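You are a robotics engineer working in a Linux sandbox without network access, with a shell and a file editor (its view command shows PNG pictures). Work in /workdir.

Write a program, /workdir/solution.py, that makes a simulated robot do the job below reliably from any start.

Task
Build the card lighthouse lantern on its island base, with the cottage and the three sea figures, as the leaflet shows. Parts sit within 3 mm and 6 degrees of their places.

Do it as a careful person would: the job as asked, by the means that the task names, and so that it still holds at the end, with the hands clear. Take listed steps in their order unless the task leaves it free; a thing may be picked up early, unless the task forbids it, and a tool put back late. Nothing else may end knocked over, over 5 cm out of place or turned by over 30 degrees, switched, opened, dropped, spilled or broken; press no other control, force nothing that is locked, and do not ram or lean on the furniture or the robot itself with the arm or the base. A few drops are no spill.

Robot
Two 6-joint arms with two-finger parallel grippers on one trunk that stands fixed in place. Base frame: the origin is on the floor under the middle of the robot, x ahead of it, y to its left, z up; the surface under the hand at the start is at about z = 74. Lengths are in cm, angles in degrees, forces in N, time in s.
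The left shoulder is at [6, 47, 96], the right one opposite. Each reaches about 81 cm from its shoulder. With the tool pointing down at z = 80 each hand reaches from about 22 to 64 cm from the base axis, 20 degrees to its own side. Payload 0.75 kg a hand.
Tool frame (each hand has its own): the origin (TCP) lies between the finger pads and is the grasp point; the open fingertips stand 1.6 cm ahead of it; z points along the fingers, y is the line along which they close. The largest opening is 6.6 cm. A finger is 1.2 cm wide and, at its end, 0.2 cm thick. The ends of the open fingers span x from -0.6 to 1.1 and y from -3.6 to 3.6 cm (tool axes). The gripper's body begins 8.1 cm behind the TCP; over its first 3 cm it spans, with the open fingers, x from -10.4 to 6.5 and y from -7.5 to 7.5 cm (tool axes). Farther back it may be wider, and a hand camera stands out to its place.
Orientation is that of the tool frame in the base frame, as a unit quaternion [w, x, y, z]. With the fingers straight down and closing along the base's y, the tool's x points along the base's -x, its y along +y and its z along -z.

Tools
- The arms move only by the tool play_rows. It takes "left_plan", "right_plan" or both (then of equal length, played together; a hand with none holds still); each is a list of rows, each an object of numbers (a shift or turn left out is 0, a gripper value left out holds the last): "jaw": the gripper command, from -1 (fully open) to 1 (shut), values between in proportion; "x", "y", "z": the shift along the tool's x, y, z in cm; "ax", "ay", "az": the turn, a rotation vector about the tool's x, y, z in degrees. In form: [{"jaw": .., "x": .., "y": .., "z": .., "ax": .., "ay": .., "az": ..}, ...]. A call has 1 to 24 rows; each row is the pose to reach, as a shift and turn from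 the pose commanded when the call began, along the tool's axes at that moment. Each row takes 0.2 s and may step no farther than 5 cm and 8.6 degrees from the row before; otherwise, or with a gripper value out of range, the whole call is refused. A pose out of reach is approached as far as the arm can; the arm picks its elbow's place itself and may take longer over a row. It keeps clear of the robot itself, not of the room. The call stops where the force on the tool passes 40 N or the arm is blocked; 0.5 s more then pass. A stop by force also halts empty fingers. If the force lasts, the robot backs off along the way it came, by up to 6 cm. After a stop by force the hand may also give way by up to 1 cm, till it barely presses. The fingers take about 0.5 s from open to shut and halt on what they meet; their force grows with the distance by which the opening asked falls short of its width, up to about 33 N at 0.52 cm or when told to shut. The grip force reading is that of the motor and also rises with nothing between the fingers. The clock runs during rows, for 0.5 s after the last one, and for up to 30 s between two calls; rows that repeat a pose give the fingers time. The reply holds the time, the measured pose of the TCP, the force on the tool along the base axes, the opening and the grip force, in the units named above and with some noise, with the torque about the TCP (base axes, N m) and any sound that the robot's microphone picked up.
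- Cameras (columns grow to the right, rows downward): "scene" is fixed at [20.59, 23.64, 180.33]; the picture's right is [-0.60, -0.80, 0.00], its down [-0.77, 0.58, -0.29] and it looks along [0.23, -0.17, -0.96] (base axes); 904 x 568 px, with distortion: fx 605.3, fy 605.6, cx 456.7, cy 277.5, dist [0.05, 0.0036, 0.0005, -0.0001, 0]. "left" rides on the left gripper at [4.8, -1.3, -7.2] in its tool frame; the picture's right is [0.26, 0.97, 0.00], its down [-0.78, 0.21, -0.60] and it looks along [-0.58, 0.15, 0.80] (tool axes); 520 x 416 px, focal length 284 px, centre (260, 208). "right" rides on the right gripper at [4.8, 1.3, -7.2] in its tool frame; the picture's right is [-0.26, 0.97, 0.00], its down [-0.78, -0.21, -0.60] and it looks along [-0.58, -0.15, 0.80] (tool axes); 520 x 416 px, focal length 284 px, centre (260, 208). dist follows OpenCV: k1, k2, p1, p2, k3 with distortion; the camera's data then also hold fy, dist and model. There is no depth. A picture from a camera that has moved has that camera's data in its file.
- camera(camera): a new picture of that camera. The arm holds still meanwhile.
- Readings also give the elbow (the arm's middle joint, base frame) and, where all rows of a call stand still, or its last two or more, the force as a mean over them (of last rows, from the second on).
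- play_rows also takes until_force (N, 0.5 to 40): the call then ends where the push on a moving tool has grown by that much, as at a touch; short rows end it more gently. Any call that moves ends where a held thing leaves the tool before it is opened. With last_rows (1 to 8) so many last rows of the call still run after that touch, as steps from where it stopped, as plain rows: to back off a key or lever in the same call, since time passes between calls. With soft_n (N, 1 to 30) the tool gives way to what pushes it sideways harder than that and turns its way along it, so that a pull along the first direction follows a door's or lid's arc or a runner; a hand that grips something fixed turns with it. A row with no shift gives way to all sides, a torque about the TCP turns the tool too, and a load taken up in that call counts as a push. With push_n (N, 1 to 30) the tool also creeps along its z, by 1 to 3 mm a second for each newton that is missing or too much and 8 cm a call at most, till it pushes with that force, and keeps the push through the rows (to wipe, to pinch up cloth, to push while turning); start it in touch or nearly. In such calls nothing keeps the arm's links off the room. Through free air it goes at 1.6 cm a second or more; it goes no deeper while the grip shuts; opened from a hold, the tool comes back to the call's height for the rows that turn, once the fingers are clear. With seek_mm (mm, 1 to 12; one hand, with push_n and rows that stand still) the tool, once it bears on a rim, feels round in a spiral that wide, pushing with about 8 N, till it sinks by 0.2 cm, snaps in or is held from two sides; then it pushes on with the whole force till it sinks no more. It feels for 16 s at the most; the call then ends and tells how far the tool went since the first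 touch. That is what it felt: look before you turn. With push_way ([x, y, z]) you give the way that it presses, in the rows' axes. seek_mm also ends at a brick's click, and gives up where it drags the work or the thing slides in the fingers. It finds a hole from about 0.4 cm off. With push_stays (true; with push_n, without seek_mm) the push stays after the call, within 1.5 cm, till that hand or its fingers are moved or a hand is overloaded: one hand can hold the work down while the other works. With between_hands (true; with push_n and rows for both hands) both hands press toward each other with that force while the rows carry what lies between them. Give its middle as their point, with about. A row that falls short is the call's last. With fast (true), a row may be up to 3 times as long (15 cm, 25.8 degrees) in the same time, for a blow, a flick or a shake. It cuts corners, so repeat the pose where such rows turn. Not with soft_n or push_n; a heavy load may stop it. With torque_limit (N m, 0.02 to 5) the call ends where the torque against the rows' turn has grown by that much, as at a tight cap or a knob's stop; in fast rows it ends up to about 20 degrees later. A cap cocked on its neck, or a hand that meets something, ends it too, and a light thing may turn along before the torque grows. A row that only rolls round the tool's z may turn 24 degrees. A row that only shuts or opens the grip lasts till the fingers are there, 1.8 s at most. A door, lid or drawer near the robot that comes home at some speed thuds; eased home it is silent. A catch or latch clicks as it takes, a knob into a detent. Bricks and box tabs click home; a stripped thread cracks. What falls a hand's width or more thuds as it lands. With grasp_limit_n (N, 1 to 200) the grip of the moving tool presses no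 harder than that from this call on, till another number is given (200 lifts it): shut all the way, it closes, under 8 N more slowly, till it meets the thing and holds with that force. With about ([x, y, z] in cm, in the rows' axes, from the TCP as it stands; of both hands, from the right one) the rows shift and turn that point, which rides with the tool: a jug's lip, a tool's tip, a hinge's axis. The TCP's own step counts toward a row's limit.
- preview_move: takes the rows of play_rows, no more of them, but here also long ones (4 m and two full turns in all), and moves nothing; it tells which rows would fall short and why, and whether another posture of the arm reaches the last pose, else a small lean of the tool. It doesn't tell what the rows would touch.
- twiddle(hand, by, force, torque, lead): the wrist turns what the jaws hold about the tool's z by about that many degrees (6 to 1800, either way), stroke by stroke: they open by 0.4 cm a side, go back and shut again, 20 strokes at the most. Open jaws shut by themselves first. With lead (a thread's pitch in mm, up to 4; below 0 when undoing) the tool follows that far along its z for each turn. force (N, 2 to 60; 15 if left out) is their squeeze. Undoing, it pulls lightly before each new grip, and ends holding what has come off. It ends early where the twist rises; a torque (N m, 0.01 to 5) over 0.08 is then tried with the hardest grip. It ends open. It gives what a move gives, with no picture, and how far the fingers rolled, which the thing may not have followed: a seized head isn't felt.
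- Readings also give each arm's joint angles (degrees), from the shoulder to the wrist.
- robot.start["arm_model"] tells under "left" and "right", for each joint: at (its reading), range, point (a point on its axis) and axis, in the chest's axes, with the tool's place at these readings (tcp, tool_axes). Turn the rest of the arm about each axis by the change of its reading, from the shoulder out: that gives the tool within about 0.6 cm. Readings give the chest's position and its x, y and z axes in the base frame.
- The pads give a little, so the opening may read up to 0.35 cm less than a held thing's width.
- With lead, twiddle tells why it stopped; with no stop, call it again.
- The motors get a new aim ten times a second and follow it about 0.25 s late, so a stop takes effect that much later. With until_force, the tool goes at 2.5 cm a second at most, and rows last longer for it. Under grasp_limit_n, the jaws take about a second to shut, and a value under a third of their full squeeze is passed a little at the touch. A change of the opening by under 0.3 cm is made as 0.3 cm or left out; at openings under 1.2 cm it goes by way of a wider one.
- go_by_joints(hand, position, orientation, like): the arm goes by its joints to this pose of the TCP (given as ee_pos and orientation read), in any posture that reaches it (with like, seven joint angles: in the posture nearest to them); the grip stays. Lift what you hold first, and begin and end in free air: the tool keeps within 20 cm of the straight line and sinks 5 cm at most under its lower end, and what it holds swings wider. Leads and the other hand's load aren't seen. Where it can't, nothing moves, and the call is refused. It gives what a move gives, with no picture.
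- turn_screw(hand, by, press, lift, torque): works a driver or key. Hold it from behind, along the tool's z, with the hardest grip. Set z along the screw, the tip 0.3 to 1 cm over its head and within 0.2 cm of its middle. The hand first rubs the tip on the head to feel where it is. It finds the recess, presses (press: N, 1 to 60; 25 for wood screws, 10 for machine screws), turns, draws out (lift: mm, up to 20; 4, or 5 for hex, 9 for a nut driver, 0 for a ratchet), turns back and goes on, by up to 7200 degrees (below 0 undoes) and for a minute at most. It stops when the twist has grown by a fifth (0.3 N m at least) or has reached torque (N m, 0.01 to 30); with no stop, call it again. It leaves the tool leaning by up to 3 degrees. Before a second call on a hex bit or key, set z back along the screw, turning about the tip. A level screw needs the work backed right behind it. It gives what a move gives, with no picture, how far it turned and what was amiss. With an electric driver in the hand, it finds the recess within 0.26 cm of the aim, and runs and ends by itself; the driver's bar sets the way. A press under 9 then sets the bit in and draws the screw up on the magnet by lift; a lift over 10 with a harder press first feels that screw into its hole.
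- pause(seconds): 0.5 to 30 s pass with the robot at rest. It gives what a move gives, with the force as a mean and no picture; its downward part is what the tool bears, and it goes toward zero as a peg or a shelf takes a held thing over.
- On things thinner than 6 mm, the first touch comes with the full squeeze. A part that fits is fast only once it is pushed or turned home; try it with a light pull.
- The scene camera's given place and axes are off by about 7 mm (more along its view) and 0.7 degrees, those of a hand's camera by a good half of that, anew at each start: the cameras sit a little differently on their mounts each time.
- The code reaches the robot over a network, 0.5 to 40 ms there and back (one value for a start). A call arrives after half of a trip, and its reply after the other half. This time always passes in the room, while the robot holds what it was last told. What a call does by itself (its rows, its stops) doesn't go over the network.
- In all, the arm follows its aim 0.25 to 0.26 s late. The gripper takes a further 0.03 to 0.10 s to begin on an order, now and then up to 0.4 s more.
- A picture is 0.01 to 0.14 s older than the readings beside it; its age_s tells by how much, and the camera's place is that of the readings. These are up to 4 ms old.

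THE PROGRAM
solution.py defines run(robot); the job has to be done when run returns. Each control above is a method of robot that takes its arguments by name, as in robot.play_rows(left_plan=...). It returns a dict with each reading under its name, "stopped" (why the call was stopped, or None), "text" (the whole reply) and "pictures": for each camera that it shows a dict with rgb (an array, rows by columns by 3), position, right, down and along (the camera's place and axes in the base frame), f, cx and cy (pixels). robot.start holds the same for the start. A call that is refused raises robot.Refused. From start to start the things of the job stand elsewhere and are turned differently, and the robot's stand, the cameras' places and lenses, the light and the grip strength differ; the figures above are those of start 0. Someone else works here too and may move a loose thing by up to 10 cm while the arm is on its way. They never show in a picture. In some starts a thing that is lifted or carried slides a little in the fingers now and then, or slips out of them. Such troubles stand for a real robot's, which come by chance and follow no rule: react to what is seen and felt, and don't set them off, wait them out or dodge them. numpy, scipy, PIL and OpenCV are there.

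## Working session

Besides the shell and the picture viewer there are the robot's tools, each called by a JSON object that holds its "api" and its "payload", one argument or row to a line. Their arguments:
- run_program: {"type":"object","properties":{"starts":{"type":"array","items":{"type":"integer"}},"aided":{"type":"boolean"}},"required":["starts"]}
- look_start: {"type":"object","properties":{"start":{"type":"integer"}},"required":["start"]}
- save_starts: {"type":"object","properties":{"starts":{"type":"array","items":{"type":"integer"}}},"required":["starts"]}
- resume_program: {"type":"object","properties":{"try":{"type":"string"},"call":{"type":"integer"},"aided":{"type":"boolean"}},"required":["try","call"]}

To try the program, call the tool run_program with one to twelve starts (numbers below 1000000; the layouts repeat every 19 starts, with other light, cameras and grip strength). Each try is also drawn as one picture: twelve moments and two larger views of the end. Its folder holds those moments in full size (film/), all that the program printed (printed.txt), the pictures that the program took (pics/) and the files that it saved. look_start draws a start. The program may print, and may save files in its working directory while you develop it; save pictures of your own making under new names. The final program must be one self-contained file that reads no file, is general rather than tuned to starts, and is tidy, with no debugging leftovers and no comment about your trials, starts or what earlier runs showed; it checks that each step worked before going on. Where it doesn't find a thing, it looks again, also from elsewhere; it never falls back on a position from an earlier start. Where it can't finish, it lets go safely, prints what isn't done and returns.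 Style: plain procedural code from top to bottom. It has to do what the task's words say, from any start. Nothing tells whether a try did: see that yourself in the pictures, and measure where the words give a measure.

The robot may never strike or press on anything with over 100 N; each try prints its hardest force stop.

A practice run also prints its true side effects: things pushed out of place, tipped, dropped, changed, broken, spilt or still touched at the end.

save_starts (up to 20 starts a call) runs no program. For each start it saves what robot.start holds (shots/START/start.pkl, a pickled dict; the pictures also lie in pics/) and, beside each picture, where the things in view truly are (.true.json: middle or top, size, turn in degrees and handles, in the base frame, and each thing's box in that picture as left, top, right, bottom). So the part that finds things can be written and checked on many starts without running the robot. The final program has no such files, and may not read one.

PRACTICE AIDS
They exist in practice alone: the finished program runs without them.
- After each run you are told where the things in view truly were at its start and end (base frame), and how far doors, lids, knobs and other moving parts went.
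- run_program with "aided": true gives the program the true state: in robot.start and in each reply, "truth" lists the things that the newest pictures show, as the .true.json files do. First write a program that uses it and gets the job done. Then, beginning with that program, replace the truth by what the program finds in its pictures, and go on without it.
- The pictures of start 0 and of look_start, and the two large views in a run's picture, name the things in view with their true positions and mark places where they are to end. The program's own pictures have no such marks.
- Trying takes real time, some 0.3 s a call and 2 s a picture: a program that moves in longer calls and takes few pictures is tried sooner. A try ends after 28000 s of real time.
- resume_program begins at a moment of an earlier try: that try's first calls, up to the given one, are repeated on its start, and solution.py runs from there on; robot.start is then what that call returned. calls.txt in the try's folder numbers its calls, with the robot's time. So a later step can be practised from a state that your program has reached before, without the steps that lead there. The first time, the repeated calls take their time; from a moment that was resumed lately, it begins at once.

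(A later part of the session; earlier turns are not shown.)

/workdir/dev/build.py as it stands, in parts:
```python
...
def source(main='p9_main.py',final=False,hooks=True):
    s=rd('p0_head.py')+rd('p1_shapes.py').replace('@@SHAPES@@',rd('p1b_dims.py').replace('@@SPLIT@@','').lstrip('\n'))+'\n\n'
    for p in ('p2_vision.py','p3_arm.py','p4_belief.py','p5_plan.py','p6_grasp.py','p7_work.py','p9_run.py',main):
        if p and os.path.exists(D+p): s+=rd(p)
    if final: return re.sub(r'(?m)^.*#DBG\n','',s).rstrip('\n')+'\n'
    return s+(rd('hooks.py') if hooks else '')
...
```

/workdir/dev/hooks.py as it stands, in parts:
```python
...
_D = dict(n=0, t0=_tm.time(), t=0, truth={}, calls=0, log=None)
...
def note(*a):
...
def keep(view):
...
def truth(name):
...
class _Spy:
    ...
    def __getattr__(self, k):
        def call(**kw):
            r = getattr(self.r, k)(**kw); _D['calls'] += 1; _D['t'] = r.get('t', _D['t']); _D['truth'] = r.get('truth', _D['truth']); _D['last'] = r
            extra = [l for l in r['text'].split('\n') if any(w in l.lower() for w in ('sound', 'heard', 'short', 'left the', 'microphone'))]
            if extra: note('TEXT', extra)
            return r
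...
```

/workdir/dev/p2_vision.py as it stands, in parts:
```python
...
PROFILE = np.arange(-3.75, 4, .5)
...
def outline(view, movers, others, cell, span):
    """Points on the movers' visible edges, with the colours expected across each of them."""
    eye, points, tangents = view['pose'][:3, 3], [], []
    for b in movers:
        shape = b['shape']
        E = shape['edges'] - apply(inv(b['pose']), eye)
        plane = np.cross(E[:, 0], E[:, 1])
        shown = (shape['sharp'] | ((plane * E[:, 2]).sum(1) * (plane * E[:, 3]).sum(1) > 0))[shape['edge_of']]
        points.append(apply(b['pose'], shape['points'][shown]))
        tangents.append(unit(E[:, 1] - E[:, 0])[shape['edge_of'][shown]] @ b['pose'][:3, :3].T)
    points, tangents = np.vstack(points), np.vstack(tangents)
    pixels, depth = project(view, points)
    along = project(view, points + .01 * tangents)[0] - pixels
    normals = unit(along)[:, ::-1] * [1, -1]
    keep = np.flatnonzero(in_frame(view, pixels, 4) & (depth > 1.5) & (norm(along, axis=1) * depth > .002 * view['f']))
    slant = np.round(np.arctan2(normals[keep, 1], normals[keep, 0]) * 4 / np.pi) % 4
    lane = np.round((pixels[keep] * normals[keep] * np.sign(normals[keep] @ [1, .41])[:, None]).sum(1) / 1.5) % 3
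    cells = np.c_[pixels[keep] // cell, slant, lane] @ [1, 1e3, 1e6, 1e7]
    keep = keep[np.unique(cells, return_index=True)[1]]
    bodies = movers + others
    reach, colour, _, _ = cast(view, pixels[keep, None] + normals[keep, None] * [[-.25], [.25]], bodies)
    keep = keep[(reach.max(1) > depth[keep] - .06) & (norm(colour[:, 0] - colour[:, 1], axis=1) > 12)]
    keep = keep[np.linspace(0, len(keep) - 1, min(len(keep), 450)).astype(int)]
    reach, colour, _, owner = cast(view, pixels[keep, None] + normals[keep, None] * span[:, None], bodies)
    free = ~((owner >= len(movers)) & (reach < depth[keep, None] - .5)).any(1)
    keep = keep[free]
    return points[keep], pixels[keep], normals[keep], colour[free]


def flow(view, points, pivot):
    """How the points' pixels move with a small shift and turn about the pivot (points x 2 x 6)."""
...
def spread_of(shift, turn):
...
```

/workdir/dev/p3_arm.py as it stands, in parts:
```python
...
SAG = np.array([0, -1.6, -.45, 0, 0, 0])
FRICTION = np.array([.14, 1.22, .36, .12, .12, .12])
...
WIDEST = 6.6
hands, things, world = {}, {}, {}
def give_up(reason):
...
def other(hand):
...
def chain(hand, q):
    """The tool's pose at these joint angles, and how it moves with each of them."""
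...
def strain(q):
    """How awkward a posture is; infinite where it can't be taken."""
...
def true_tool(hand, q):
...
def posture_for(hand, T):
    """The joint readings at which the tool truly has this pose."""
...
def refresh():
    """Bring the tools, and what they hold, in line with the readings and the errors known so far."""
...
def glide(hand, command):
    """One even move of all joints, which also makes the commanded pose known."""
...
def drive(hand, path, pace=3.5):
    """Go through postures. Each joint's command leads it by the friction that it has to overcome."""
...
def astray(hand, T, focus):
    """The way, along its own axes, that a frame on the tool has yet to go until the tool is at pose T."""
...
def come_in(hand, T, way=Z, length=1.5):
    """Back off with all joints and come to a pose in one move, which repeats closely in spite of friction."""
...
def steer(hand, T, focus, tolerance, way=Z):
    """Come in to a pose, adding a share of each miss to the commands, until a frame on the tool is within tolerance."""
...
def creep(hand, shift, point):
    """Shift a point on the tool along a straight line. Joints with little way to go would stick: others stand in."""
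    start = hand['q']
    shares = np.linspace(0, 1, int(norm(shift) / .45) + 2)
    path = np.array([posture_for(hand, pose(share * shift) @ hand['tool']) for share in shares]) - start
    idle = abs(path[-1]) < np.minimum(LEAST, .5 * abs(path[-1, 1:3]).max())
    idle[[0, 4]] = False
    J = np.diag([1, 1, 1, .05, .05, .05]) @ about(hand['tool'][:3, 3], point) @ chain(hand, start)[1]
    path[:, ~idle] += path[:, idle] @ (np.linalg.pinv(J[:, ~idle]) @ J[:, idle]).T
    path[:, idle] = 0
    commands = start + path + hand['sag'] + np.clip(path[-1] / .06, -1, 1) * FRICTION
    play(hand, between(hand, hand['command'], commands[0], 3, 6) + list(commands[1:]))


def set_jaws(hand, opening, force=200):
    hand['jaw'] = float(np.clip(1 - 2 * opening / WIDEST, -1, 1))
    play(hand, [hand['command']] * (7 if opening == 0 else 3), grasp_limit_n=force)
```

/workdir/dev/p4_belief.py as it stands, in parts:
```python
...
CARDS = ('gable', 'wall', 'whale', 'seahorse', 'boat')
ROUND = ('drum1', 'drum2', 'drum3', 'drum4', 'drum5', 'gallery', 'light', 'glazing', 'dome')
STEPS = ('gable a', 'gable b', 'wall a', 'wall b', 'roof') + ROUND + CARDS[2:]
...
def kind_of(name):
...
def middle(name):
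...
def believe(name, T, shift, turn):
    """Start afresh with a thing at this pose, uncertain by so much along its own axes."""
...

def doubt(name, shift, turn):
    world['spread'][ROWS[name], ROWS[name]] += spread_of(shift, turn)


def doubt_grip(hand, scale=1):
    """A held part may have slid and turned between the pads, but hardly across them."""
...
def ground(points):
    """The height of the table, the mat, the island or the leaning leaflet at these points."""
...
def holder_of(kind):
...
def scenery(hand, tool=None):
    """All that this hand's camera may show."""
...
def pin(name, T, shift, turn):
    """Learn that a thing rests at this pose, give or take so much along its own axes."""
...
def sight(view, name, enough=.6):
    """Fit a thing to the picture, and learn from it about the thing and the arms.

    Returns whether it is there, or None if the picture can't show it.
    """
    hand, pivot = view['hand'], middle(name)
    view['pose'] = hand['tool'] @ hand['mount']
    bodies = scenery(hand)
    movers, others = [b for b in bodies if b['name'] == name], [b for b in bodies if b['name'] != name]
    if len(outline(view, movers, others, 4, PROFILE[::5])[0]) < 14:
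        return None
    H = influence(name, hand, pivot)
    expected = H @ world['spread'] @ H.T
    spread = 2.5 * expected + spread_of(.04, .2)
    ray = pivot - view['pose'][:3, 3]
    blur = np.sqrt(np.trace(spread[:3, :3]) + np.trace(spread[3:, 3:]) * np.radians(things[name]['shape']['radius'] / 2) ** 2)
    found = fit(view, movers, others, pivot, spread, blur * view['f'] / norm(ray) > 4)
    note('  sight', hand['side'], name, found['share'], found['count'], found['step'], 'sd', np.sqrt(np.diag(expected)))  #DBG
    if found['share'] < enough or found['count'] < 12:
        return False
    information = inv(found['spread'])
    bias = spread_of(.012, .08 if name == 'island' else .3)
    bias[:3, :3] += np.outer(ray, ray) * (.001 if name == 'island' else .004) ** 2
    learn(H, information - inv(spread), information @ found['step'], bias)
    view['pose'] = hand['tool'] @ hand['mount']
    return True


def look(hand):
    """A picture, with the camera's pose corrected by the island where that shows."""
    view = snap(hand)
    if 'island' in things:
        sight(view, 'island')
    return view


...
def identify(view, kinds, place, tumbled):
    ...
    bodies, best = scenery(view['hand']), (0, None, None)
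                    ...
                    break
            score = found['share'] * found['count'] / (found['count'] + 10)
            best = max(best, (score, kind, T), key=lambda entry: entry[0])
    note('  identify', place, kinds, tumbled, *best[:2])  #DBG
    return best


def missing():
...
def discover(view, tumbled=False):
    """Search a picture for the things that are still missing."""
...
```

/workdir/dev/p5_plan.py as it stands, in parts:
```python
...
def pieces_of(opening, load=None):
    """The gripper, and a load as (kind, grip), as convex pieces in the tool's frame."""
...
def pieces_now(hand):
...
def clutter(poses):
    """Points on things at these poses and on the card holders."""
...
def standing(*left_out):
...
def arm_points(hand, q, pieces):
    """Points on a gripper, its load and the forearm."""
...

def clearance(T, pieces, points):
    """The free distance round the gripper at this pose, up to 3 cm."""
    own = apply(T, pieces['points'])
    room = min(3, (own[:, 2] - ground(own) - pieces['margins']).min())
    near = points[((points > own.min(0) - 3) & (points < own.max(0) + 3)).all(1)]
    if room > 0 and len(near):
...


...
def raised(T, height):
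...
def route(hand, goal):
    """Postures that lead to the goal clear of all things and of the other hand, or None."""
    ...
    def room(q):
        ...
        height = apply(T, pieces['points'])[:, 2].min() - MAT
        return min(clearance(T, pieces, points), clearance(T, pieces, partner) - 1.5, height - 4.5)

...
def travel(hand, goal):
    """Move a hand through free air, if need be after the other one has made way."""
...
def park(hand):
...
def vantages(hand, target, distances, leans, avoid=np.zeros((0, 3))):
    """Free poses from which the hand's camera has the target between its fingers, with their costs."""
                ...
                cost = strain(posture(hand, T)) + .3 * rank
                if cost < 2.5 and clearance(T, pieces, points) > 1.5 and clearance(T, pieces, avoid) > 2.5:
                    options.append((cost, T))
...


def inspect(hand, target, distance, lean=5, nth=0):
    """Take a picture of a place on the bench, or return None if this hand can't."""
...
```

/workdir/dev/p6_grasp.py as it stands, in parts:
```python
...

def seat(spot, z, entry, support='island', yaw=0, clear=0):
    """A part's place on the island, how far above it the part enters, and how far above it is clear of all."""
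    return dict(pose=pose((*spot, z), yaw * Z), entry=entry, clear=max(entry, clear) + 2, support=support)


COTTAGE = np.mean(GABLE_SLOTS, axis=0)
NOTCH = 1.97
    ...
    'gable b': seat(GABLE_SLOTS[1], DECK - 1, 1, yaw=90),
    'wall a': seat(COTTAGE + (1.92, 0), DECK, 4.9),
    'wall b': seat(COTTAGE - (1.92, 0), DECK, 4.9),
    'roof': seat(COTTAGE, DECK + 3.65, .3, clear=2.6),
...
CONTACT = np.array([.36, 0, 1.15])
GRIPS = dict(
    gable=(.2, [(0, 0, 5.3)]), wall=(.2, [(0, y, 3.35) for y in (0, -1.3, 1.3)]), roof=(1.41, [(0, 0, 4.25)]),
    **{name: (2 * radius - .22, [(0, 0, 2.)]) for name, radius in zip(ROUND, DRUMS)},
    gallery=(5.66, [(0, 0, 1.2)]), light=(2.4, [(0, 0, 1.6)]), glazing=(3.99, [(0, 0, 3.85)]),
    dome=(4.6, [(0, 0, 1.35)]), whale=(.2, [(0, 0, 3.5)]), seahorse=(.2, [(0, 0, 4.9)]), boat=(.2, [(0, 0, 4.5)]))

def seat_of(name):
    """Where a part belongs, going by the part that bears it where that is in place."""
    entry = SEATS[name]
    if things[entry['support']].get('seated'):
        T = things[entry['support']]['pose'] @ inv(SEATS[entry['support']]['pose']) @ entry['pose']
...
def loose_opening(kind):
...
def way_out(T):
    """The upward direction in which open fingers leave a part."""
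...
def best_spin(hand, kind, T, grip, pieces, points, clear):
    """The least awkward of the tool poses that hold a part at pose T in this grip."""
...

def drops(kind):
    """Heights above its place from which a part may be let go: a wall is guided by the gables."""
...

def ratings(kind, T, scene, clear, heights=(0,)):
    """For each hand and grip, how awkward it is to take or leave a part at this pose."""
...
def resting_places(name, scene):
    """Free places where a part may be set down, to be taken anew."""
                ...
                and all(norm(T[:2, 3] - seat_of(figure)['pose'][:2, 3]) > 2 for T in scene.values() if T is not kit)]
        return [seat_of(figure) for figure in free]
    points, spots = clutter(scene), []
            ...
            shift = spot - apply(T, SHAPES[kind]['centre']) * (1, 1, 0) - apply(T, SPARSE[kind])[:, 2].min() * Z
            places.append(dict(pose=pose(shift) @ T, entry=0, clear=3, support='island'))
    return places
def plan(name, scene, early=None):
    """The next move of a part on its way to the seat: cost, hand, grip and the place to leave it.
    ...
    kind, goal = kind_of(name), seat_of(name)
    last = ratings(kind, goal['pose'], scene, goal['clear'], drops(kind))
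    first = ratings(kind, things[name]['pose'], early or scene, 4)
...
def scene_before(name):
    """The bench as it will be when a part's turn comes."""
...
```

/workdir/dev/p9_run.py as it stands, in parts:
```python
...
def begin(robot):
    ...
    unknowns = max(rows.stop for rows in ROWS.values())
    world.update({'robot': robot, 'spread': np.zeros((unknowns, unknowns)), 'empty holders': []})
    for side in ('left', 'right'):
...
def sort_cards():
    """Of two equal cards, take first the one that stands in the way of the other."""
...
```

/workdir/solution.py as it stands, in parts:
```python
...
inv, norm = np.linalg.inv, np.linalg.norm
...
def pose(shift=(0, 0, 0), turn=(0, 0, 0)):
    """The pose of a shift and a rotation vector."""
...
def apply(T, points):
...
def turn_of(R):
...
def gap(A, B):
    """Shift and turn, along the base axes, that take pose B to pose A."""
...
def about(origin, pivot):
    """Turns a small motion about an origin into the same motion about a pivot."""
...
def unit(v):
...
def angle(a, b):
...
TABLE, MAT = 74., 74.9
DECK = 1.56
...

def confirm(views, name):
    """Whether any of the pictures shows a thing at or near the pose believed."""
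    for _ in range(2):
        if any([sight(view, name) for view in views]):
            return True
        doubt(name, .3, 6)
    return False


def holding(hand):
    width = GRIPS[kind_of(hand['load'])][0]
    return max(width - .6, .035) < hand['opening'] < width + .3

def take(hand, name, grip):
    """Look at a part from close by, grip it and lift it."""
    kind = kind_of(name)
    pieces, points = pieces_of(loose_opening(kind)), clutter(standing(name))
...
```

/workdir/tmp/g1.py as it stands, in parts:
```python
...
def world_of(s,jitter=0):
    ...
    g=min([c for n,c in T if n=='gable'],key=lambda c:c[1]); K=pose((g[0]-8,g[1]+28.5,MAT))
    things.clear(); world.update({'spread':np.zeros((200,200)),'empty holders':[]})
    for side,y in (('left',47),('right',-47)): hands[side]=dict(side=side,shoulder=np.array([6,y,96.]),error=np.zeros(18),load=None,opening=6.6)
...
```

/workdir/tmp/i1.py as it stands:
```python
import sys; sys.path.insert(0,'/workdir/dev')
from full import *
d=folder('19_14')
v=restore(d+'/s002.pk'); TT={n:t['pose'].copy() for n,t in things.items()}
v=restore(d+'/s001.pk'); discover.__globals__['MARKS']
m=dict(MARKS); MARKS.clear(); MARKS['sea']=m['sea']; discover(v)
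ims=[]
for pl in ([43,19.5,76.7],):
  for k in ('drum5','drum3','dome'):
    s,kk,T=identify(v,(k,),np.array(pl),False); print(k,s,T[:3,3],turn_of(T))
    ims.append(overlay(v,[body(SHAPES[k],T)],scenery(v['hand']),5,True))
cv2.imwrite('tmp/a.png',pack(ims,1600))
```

View /workdir/tmp/a.png

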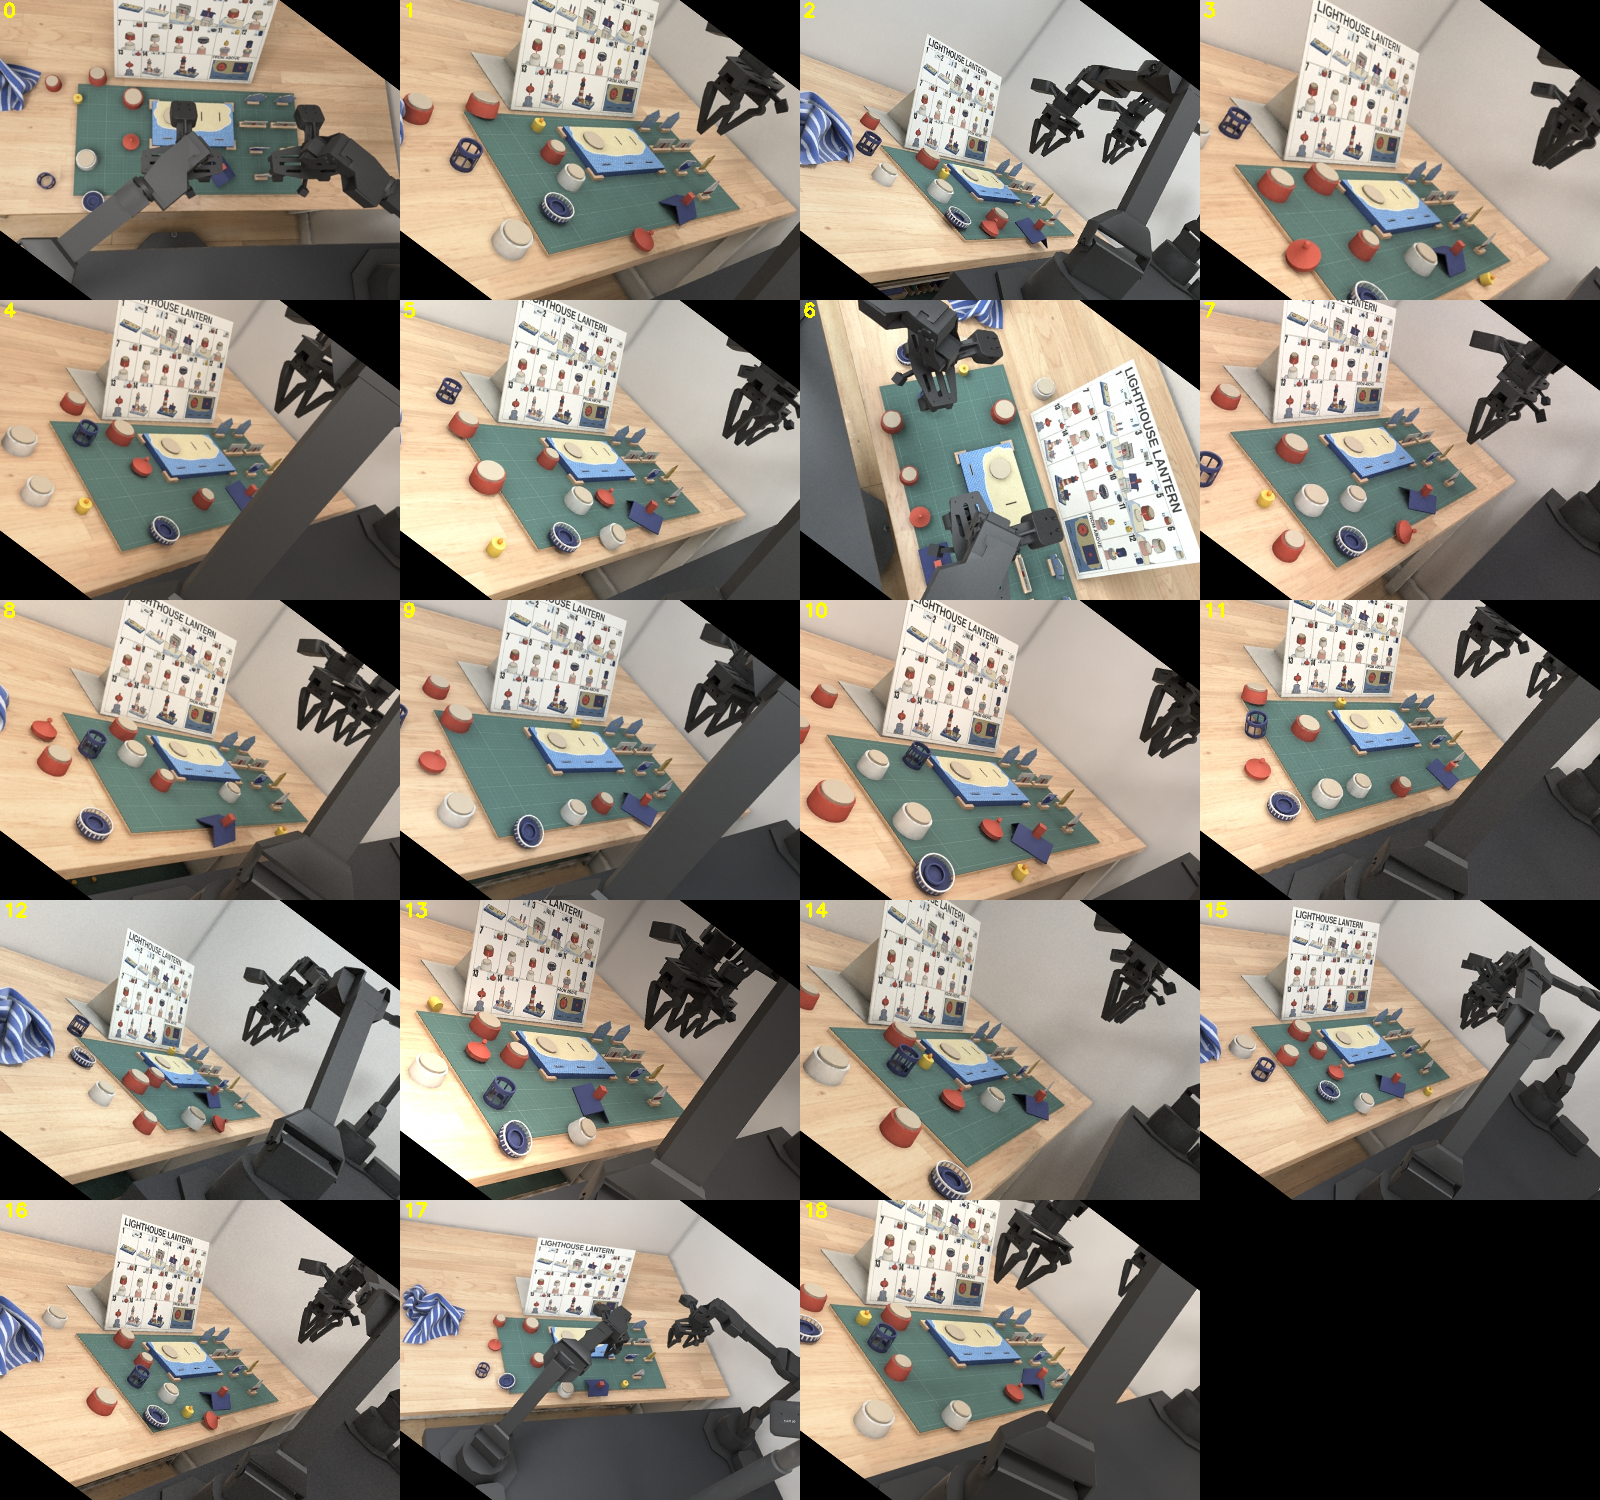

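```bash
cd /workdir/dev; python - <<'E'
import re
def sub(f,a,b,n=1):
    s=open(f).read(); assert s.count(a)>=1,(f,a); open(f,'w').write(s.replace(a,b,n))
# vision: nearest point wins the cell
sub('p2_vision.py',"    slant = np.round(np.arctan2(","    keep = keep[np.argsort(depth[keep])]\n    slant = np.round(np.arctan2(")
# arm
sub('p3_arm.py','''def set_jaws(''','''def arc(hand, point):
    """How a point on the tool moves with each degree of the shoulder."""
    return (about(hand['tool'][:3, 3], point) @ chain(hand, hand['q'])[1])[:3, 1]


def dip(hand, depth, point):
    """Lower a point by the shoulder alone. Friction holds the other joints, so its arc is known exactly."""
    command = hand['q'] + hand['sag']
    command[1] += FRICTION[1] - depth / arc(hand, point)[2]
    glide(hand, command)


def set_jaws(''')
# belief
sub('p4_belief.py','''def doubt(name''','''def forget(name):
    """Strike out a thing that is not where it was believed to be; the search for it begins there."""
    note('FORGET', name, middle(name), truth(name))  #DBG
    world['leads'].append(middle(name) * (1, 1, 0) + MAT * Z)
    del things[name]


def doubt(name''')
sub('p4_belief.py','''    if len(outline(view, movers, others, 4, PROFILE[::5])[0]) < 14:
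        return None
''','''    visible = len(outline(view, movers, others, 4, PROFILE[::5])[0])
    if visible < 14:
        return None
''')
sub('p4_belief.py','''found['count'] < 12:
        return False
''','''found['count'] < 12:
        return False if visible >= 30 else None
''')
sub('p4_belief.py','''def look(hand):''','''def confirm(views, name):
    """Whether the pictures show a thing at or near the pose believed, or None if they can't tell."""
    for slack in (0, .3):
        doubt(name, slack, 20 * slack)
        verdicts = [sight(view, name) for view in views]
        if any(verdicts):
            return True
    return False if False in verdicts else None


def look(hand):''')
sub('p4_belief.py','''            score = found['share'] * found['count'] / (found['count'] + 10)
''','''            corners = apply(T, shape['points'])
            afloat = 0 if kind == 'island' else abs((corners[:, 2] - ground(corners)).min())
            score = found['share'] * found['count'] / (found['count'] + 10) / (1 + (afloat / 2.2) ** 4)
''')
s=open('p4_belief.py').read().rstrip('\n')+'''


def loose():
    """The parts that lie about."""
    held = [hand['load'] for hand in hands.values()]
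    return [name for name in STEPS if name in things and name not in held and not things[name].get('seated')]


def review(view):
    """Check that the loose parts in a picture are still there, and look for any that aren't."""
    for name in loose():
        if norm(middle(name) - view['pose'][:3, 3]) < 36 and confirm([view], name) is False:
            forget(name)
    discover(view)


'''
open('p4_belief.py','w').write(s)
# plan
sub('p5_plan.py',"height - 4.5)","height - 5)")
sub('p5_plan.py','''    start = hand['q']
    ends''','''    if min(clearance(raised(true_tool(hand, goal), -depth), pieces, partner, False) for depth in (0, 5)) < 2:
        return None
    start = hand['q']
    ends''')
sub('p5_plan.py','''def clearance(T, pieces, points):''','''def clearance(T, pieces, points, grounded=True):''')
sub('p5_plan.py','''    room = min(3, (own[:, 2] - ground(own) - pieces['margins']).min())
''','''    room = min(3, (own[:, 2] - ground(own) - pieces['margins']).min()) if grounded else 3
''')
sub('p5_plan.py',"clearance(T, pieces, partner) - 1.5","clearance(T, pieces, partner, False) - 1.5")
sub('p5_plan.py',"clearance(T, pieces, avoid) > 2.5","clearance(T, pieces, avoid, False) > 2.5")
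s=open('p5_plan.py').read(); s=s[:s.index('def inspect(')]+'''def inspect(hand, target, distance, lean, nth, thorough):
    """Search a place on the bench with a hand's camera, if the hand can get a view of it."""
    options = vantages(hand, np.array(target), (distance, distance + 5), (lean, lean + 15))
    if options:
        travel(hand, posture_for(hand, options[min(nth, len(options) - 1)][1]))
        view = look(hand)
        review(view)
        if thorough:
            discover(view, tumbled=True)


def survey():
    """Look where parts were last, then over the whole bench from ever new places, until all are found."""
    rounds = [(32, 5, 0, ((52, 8), (36, 12), (38, 36), (62, 34))),
              (24, 0, 0, ((52, 18), (34, 6), (34, 28), (46, 42), (62, 6), (66, 28))),
              (26, 20, 3, ((48, 10), (32, 18), (40, 44), (62, 16), (64, 42)))]
    while world['leads']:
        lead = world['leads'].pop()
        for distance, lean, nth in ((30, 5, 0), (26, 15, 4)):
            if missing():
                inspect(hands['left' if lead[1] > -3 else 'right'], lead, distance, lean, nth, nth > 0)
    for number, (distance, lean, nth, spots) in enumerate(rounds):
        for hand in hands.values():
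            for x, y in spots:
                if missing():
                    park(other(hand))
                    inspect(hand, (x, y * np.sign(hand['shoulder'][1]), MAT), distance, lean, nth, number > 0)
    world['leads'].clear()


'''
open('p5_plan.py','w').write(s)
E
cat > p7_work.py <<'E'
# ---------------------------------------------------------------- taking and leaving

def holding(hand):
    width = GRIPS[kind_of(hand['load'])][0]
    return max(width - .6, .035) < hand['opening'] < width + .3


def approach(hand, name, grip):
    """Look at a part from close by and bring the open fingers round it. Returns the tool's pose on the part."""
    kind = kind_of(name)
    pieces, points = pieces_of(loose_opening(kind)), clutter(standing(name))
    hold = inv(things[name]['pose']) @ best_spin(hand, kind, things[name]['pose'], grip, pieces, points, 4)[1]
    T = things[name]['pose'] @ hold
    way, focus = way_out(T), pose(CONTACT)
    wide = min(clearance(pose(h * way) @ T, pieces_of(WIDEST), points) for h in (0, 4)) > .7
    set_jaws(hand, WIDEST if wide else loose_opening(kind))
    travel(hand, posture_for(hand, pose(4 * way - 3 * T[:3, 2]) @ T))
    for attempt in range(3):
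        view, planned = look(hand), T
        if not confirm([view], name):
            forget(name)
        review(view)
        T = things[name]['pose'] @ hold if name in things else pose()
        if world['leads'] or norm(gap(T, planned) / np.repeat([2, 12], 3)) > 1:
            give_up(f'things by the {kind} are not where they were')
        if attempt and norm(astray(hand, pose(2.6 * way) @ T, focus)) < .5:
            break
        steer(hand, pose(2.6 * way) @ T, focus, .2, way)
    come_in(hand, T, way, 2.6)
    if kind in CARDS and abs(astray(hand, T, focus)[1]) > .08:
        steer(hand, T, focus, (.25, .08, .25), way)
    return hold


def take(hand, name, grip):
    """Grip a part and lift it."""
    kind, hold = kind_of(name), approach(hand, name, grip)
    miss = gap(inv(hand['tool']) @ things[name]['pose'] @ hold @ pose(CONTACT), pose(CONTACT))
    note('  grasp miss', miss, truth(name))  #DBG
    if norm(miss[:3]) > .6:
        give_up(f'the hand did not reach the {kind}')
    set_jaws(hand, 0, 200 if kind in CARDS else 10)
    hand.update(load=name, grip=pose(CONTACT + miss[:3] * (1, 0, 1), miss[3:] * Y) @ pose(-CONTACT) @ inv(hold))
    note('  gripped', name, hand['opening'])  #DBG
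    if not holding(hand):
        doubt(name, .3, 5)
        let_go(hand)
        give_up(f'the {kind} was not gripped')
    if things[name].pop('racked', False):
        world['empty holders'].append((holder_of(kind), things[name]['pose'], None))
    believe(name, hand['tool'] @ hand['grip'], .02, .3)
    doubt_grip(hand)
    creep(hand, 3.5 * Z, foot(hand))


def foot(hand):
    return things[hand['load']]['pose'][:3, 3]


def neighbours(name, T):
    """The two parts of the model that are nearest to a pose."""
    built = [part for part, thing in things.items() if thing.get('seated') and part != name]
    return sorted((part for part in built if norm(middle(part) - T[:3, 3]) < 6.5),
                  key=lambda part: norm(middle(part) - T[:3, 3]))[:2]


def insight(hand, tool, name, fixed):
    """How much a picture from this pose of a hand tells about a part's place against fixed things."""
    view, bodies = dict(hand['lens'], pose=tool @ hand['mount']), scenery(hand, tool)
    spread = np.zeros((6, 6))
    for names in ([name], fixed):
        points, _, normals, _ = outline(view, [b for b in bodies if b['name'] in names],
                                        [b for b in bodies if b['name'] not in names], 6, np.array([-2., 2.]))
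        J = np.einsum('ni,nij->nj', normals, flow(view, points, things[name]['pose'][:3, 3]))
        spread += inv(J.T @ J + inv(spread_of(.5, 5)))
    return inv(spread + spread_of(.01, .2))


def post_watch(hand, name, T):
    """Bring the free hand's camera to where it best sees a part meet its place, the tool at pose T."""
    far = other(hand)
    set_jaws(far, WIDEST)
    sweep = np.vstack([arm_points(hand, posture_for(hand, raised(T, h)), pieces_now(hand)) for h in (0, 4, 8)])
    spot = (T @ hand['grip'])[:3, 3]
    hand['tool'] = raised(T, 1)
    things[name]['pose'] = hand['tool'] @ hand['grip']
    fixed = ['island'] + neighbours(name, T @ hand['grip'])
    own, options = insight(hand, hand['tool'], name, fixed), []
    for cost, tool in vantages(far, spot + 1.5 * Z, (17, 21, 26), (5, 20, 35), sweep)[:40]:
        spread = inv(own + insight(far, tool, name, fixed))
        options.append((cost + 40 * np.sqrt(np.trace(spread[:3, :3]) + np.trace(spread[3:5, 3:5]) * .05 ** 2), tool))
    refresh()
    for cost, tool in sorted(options, key=lambda option: option[0])[:4]:
        path = route(far, posture_for(far, tool))
        note('  watch', cost, tool[:3, 3] - spot, path and len(path))  #DBG
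        if path:
            drive(far, path)
            return [hand, far]
    park(far)
    return [hand]


def watch(eyes, name):
    """Look at a part, and at what it joins, with these hands."""
    views = [look(hand) for hand in eyes]
    for part in neighbours(name, things[name]['pose']):
        for view in views:
            sight(view, part)
    return confirm(views, name)


def check_load(eyes):
    """Make sure of how the part lies in the hand: it may have slid."""
    hand = eyes[0]
    for scale in (4, 8, 8):
        if holding(hand) and watch(eyes, hand['load']):
            return
        doubt_grip(hand, scale)
    give_up(f"the {kind_of(hand['load'])} is not seen in the hand")


def aim(hand, height):
    """The pose of the tool that has the held part so high over its place."""
    support, place = hand['target']
    return raised(things[support]['pose'] @ place @ inv(hand['grip']), height)


def miss(hand, height):
    """The way from the held part to so high over its place."""
    return (aim(hand, height) @ hand['grip'])[:3, 3] - foot(hand)


def lower(hand, height, aside=0):
    """Lower the held part to a height over its place. Returns whether it got that low."""
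    for extra in (.05, .3):
        creep(hand, miss(hand, height - extra) + aside, foot(hand))
        note('  lowered', height, miss(hand, height))  #DBG
        if miss(hand, height)[2] > -.15:
            return True
    return False


def poise(eyes, height, aside):
    """Hold the part a little over a mouth, on the arc along which the shoulder will lower it there."""
    hand = eyes[0]
    tolerance = np.array((.05, .05, .22) if kind_of(hand['load']) in CARDS else (.07, .07, .22))
    for _ in range(5):
        check_load(eyes)
        slant = arc(hand, foot(hand)) / arc(hand, foot(hand))[2]
        frame = pose(foot(hand))
        frame[:3, 2] = slant
        T, focus = pose(.45 * slant + aside) @ aim(hand, height), inv(hand['tool']) @ frame
        note('  seen', hand['load'], astray(hand, T, focus), gap(T, hand['tool'])[3:], truth(hand['load']))  #DBG
        if norm(astray(hand, T, focus) / tolerance) < 1.3:
            return
        if strain(posture_for(hand, T)) == np.inf:
            give_up(f"the {kind_of(hand['load'])} has turned in the hand")
        steer(hand, T, focus, tolerance)


def enter(eyes, entry):
    """Bring the held part into the mouth of its place. One that bears on the rim slides outward, so aim short."""
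    hand = eyes[0]
    outward, depth = unit((foot(hand) - hand['shoulder']) * (1, 1, 0)), max(entry - .35, 0)
    for short, across in ((.03, 0), (.13, 0), (.03, .1), (.03, -.1), (-.07, 0)):
        poise(eyes, entry, across * np.cross(Z, outward) - short * outward)
        for extra in (.03, .25):
            dip(hand, extra - miss(hand, depth)[2], foot(hand))
            note('  dipped', hand['load'], miss(hand, depth))  #DBG
            if miss(hand, depth)[2] > -.12:
                return
        creep(hand, miss(hand, entry + 1.2)[2] * Z, foot(hand))
        doubt_grip(hand)
    give_up(f"the {kind_of(hand['load'])} does not go in")


def interlock(eyes):
    """Slide a wall along the gables' slots until its own slots pass over them."""
    hand = eyes[0]
    for aside in (0, 0, .15, -.15, .3, -.3):
        aside = aside * things['island']['pose'][:3, 1]
        lower(hand, NOTCH + .9, aside)
        check_load(eyes)
        note('  straddling', miss(hand, NOTCH + .9), truth(hand['load']))  #DBG
        if lower(hand, NOTCH - .55, aside):
            return
    give_up('the wall does not lock into the gables')


def choose_place(hand, places):
    """The first of some places that the held part can be put in, with the tool's pose there and the drop left."""
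    kind = kind_of(hand['load'])
    pieces, points = pieces_of(loose_opening(kind)), clutter(standing())
    for place in places:
        options = [(*best_spin(hand, kind, raised(place['pose'], drop), inv(hand['grip']), pieces, points, place['clear'] - drop), drop)
                   for drop in place['drops']]
        cost, T, drop = min(options, key=lambda option: option[0] + .2 * option[2])
        if cost < np.inf:
            return place, T, drop
    give_up(f'the {kind} is held so that it cannot be put down')


def leave(hand, places):
    """Lower the held part into a place, let go and see whether it sits there."""
    name, (place, T, drop) = hand['load'], choose_place(hand, places)
    support = things[place['support']]
    target = inv(support['pose']) @ raised(T, -drop) @ hand['grip']
    hand['target'] = place['support'], target
    travel(hand, posture_for(hand, aim(hand, place['clear'] + .5)))
    doubt_grip(hand)
    eyes = post_watch(hand, name, T)
    come_in(hand, aim(hand, place['clear']))
    enter(eyes, place['entry'])
    if place['entry'] > NOTCH:
        interlock(eyes)
    if miss(hand, drop)[2] < -.08:
        lower(hand, drop)
    watch(eyes, name)  #DBG
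    note('  in', name, miss(hand, drop), hand['q'], truth(name))  #DBG
    let_go(hand)
    believe(name, support['pose'] @ target, .15, 3)
    if not watch(eyes, name):
        forget(name)
        give_up(f'the {kind_of(name)} is not where it was put')
    offset = inv(support['pose'] @ target) @ things[name]['pose']
    note('  left', name, offset[:3, 3], turn_of(offset), truth(name))  #DBG
    if place['final'] and norm(offset[:3, 3]) < .25 and angle(offset[:3, 2], Z) < 5:
        things[name].update(seated=True, score=2)
        if name in ROUND:
            pin(name, support['pose'] @ target, (.03, .03, .015), (.2, .2, 90))


def let_go(hand):
    name, hand['load'] = hand['load'], None
    set_jaws(hand, loose_opening(kind_of(name)))
    creep(hand, 4 * way_out(hand['tool']), apply(hand['tool'], CONTACT))
    if clearance(hand['tool'], pieces_of(WIDEST), clutter(standing())) > .5:
        set_jaws(hand, WIDEST)


E
python - <<'E'
def sub(f,a,b,n=1):
    s=open(f).read(); assert s.count(a)>=1,(f,a); open(f,'w').write(s.replace(a,b,n))
f='/workdir/dev/p6_grasp.py'
sub(f,'''def seat(spot, z, entry, support='island', yaw=0, clear=0):
    """A part's place on the island, how far above it the part enters, and how far above it is clear of all."""
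    return dict(pose=pose((*spot, z), yaw * Z), entry=entry, clear=max(entry, clear) + 2, support=support)
''','''def seat(spot, z, entry, support='island', yaw=0, clear=0, drops=(0,)):
    """A part's place on the island, with the heights over it at which it enters, is clear and may be let go."""
    return dict(pose=pose((*spot, z), yaw * Z), entry=entry, clear=max(entry, clear) + 2, drops=drops,
                support=support, final=True)
''')
sub(f,"DECK, 4.9),\n    'wall b': seat(COTTAGE - (1.92, 0), DECK, 4.9)","DECK, 4.9, drops=(0, .7, 1.4)),\n    'wall b': seat(COTTAGE - (1.92, 0), DECK, 4.9, drops=(0, .7, 1.4))")
s=open(f).read(); a=s.index('def drops(kind)'); b=s.index('def ratings'); open(f,'w').write(s[:a]+s[b:])
sub(f,"return [seat_of(figure) for figure in free]","return [dict(seat_of(figure), final=False) for figure in free]")
sub(f,"places.append(dict(pose=pose(shift) @ T, entry=0, clear=3, support='island'))","places.append(dict(seat((0, 0), 0, 0, clear=1), pose=pose(shift) @ T, final=False))")
sub(f,"drops(kind))","goal['drops'])")
sub(f,"    if things[entry['support']].get('seated'):","    if seated(entry['support']):")
sub(f,"def seat_of(name):",'''def seated(name):
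    return things.get(name, {}).get('seated', False)


def seat_of(name):''')
f='/workdir/dev/p9_run.py'
sub(f,"'empty holders': []}","'empty holders': [], 'leads': []}")
s=open(f).read().rstrip('\n')+'''


def laden():
    return next((hand for hand in hands.values() if hand['load']), None)


def move(name, scene, early=None):
    """Take a part and put it in its seat, or in a resting place on its way there."""
    cost, hand, grip, place = plan(name, scene, early)
    note('PLAN', name, cost, hand['side'], angle(-Z, grip[:3, 2]), place['final'], place['pose'][:3, 3])  #DBG
    if cost == np.inf:
        give_up(f'the {kind_of(name)} cannot be reached')
    take(hand, name, grip)
    hand['place'] = place
    leave(hand, [place])


def make_room(turn):
    """Move out now any later part that the growing model would put out of reach."""
    for name in loose():
        if name != turn and kind_of(name) not in CARDS and not things[name].get('reachable'):
            things[name]['reachable'] = True
            scene = scene_before(name)
            cost = plan(name, scene)[0]
            note('  outlook', name, cost)  #DBG
            if cost > 5 and plan(name, scene, standing(name))[0] < cost - 1:
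                move(name, scene, standing(name))


def advance(name):
    """Do what is next for the part whose turn it is."""
    hand = laden()
    if hand:
        leave(hand, [hand['place']] + resting_places(hand['load'], standing()))
        return
    if world['leads'] or name not in things:
        survey()
    if name not in things:
        give_up(f'the {kind_of(name)} is not found')
    make_room(name)
    move(name, standing(name))


def recover():
    """After a setback, get both hands under control and up into free air."""
    for hand in hands.values():
        if hand['command'] is None:
            glide(hand, hand['q'] + SAG)
        name = hand['load']
        if name and not holding(hand):
            hand['load'] = None
            forget(name)
            set_jaws(hand, loose_opening(kind_of(name)))
        for _ in range(2):
            if clearance(hand['tool'], pieces_now(hand), clutter(standing())) < 1.5:
                creep(hand, 3.5 * way_out(hand['tool']), apply(hand['tool'], CONTACT))


'''
open(f,'w').write(s)
E
cat > m_all.py <<'E'
def run(robot):
    begin(robot)
    survey()
    if 'island' in missing(): return
    for n in things: note('FOUND', n, middle(n), turn_of(things[n]['pose']), things[n]['score'], truth(n))  #DBG
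    pin('island', things['island']['pose'], .001, .001)
    if not set(missing()) & set(STEPS[:4]): sort_cards()
    for group in (STEPS[:5], ROUND, STEPS[-3:-2], STEPS[-2:-1], STEPS[-1:]):
        for name in group:
            for _ in range(5):
                try:
                    advance(name)
                except (RuntimeError, robot.Refused) as trouble:
                    print(name, trouble); note('TROUBLE', name, trouble)
                    recover()
                if seated(name): break
            else:
                if laden(): let_go(laden())
                break
    print('not seated', [n for n in STEPS if not seated(n)])
E
python - <<'E'
f='/workdir/dev/p7_work.py'; s=open(f).read()
s=s.replace("    take(hand, name, grip)\n    hand['place'] = place\n","")
open(f,'w').write(s)
f='/workdir/dev/p9_run.py'; s=open(f).read()
s=s.replace("    take(hand, name, grip)\n    hand['place'] = place\n","    hand['place'] = place\n    take(hand, name, grip)\n")
open(f,'w').write(s)
f='/workdir/dev/hooks.py'; s=open(f).read()
s=s.replace("            extra = [","            if k == 'camera' and _D['n'] == 2: note('CAMKEYS', list(r), r['text'][:300])\n            extra = [")
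open(f,'w').write(s)
E
cd ..; export OMP_NUM_THREADS=1; python dev/build.py m_all.py; python -m pyflakes solution.py 2>/dev/null | head; python tmp/i1.py; sed -i "s/'empty holders':\[\]/'empty holders':[],'leads':[]/" tmp/g1.py; python tmp/g1.py 10 9; sed -n 1,30p tmp/b1.py | cut -c1-200
```

```text
  identify [48.75 5.00 76.70] ('island',) False 0.80 island
  sight left island 0.96 423 [-0.00 0.01 0.39 0.19 -1.88 0.14] sd [1.82 1.72 2.01 1.80 1.89 2.74]
  identify [43.00 19.50 76.70] ('drum5',) False 0.44 drum5
drum5 0.4449487241114483 [42.89 19.31 76.83] [  2.07 -14.76   0.19]
  identify [43.00 19.50 76.70] ('drum3',) False 0.12 drum3
drum3 0.12182899715615222 [42.35 19.29 74.83] [3.48 9.89 0.37]
  identify [43.00 19.50 76.70] ('dome',) False 0.82 dome
dome 0.8238863112338736 [43.09 19.42 75.08] [-0.45 -2.2   0.01]
10 5s gablea:R-35=0.6 gableb:R-30=0.5 walla:R40=1.7 wallb:R25=0.7 roof:R-30=0.4 drum1:L25=0.3 drum2:L-35=0.3 drum3:L25=0.4 drum4:L35=0.4 drum5:L-175=inf galler:L-35=0.3 light:L35=1.0 glazin:L35=0.5 dome:L35=0.5 whale:R-45=2.6 seahor:R-25=0.3 boat:R-10=0.0
9 5s gablea:R-35=0.6 gableb:R-30=0.5 walla:R40=1.7 wallb:R25=0.7 roof:R-30=0.4 drum1:L25=0.3 drum2:L-35=0.3 drum3:L35=0.6 drum4:L35=0.3 drum5:L35=0.4 galler:L-35=0.3 light:L-175=inf glazin:L35=0.4 dome:L35=0.5 whale:R-45=2.6 seahor:R-25=0.3 boat:R-10=0.0
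import sys; sys.path.insert(0,'/workdir/dev')
import full
from full import *
QUIET[0]=True
G=full.__dict__
old=G['match']
exec(open('/workdir/tmp/m2.py').read(),G); new=G['match']
def setp(**k):
    P=dict(noise=.05,s0=.45,s1=.015,same=.06,T=10,pw=4,g=.35,e=.25); P.update(k); G['P']=P; G['SHADOWS']=inv(P['g']**2+P['e']**2*np.eye(4))
def cases(spec):
  out=[]
  for arg in spec:
    run,rng=arg.split(':'); d=glob.glob(f'/workdir/runs/{int(run):03d}_*')[0]; a,b=map(int,rng.split('-'))
    for n in range(a,b+1):
        v=restore(f'{d}/s{n:03d}.pk')
        if 'island' not in things: continue
        sight(v,'island')
        near=[k for k in things if k!='island' and norm(middle(k)-v['pose'][:3,3])<22 and (things[k].get('seated') or k in [h['load'] for h in hands.values()] or norm(middle(k)-v['hand']['tool'][:3,3]
        for k in near:
            doubt(k,.05,1); sight(v,k,.3)
        for k in near:
            B=[dict(b) for b in scenery(v['hand'])]; mv=[b for b in B if b['name']==k]; ot=[b for b in B if b['name']!=k]
            if len(outline(v,mv,ot,4,PROFILE[::5])[0])>30: out.append((f'{run}:{n} {k}',dict(v),mv,ot,middle(k)))
  return out
def bench(C,verbose=False):
    rng=np.random.default_rng(0); R=[]
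    for tag,v,mv,ot,pv in C:
        f0=fit(v,mv,ot,pv,spread_of(.15,2),False); m0=[dict(b,pose=f0['motion']@b['pose']) for b in mv]
        pts,px,nn,_=outline(v,m0,ot,4,PROFILE[::5]); errs=[]; dec=[]
        for i in range(3):
```

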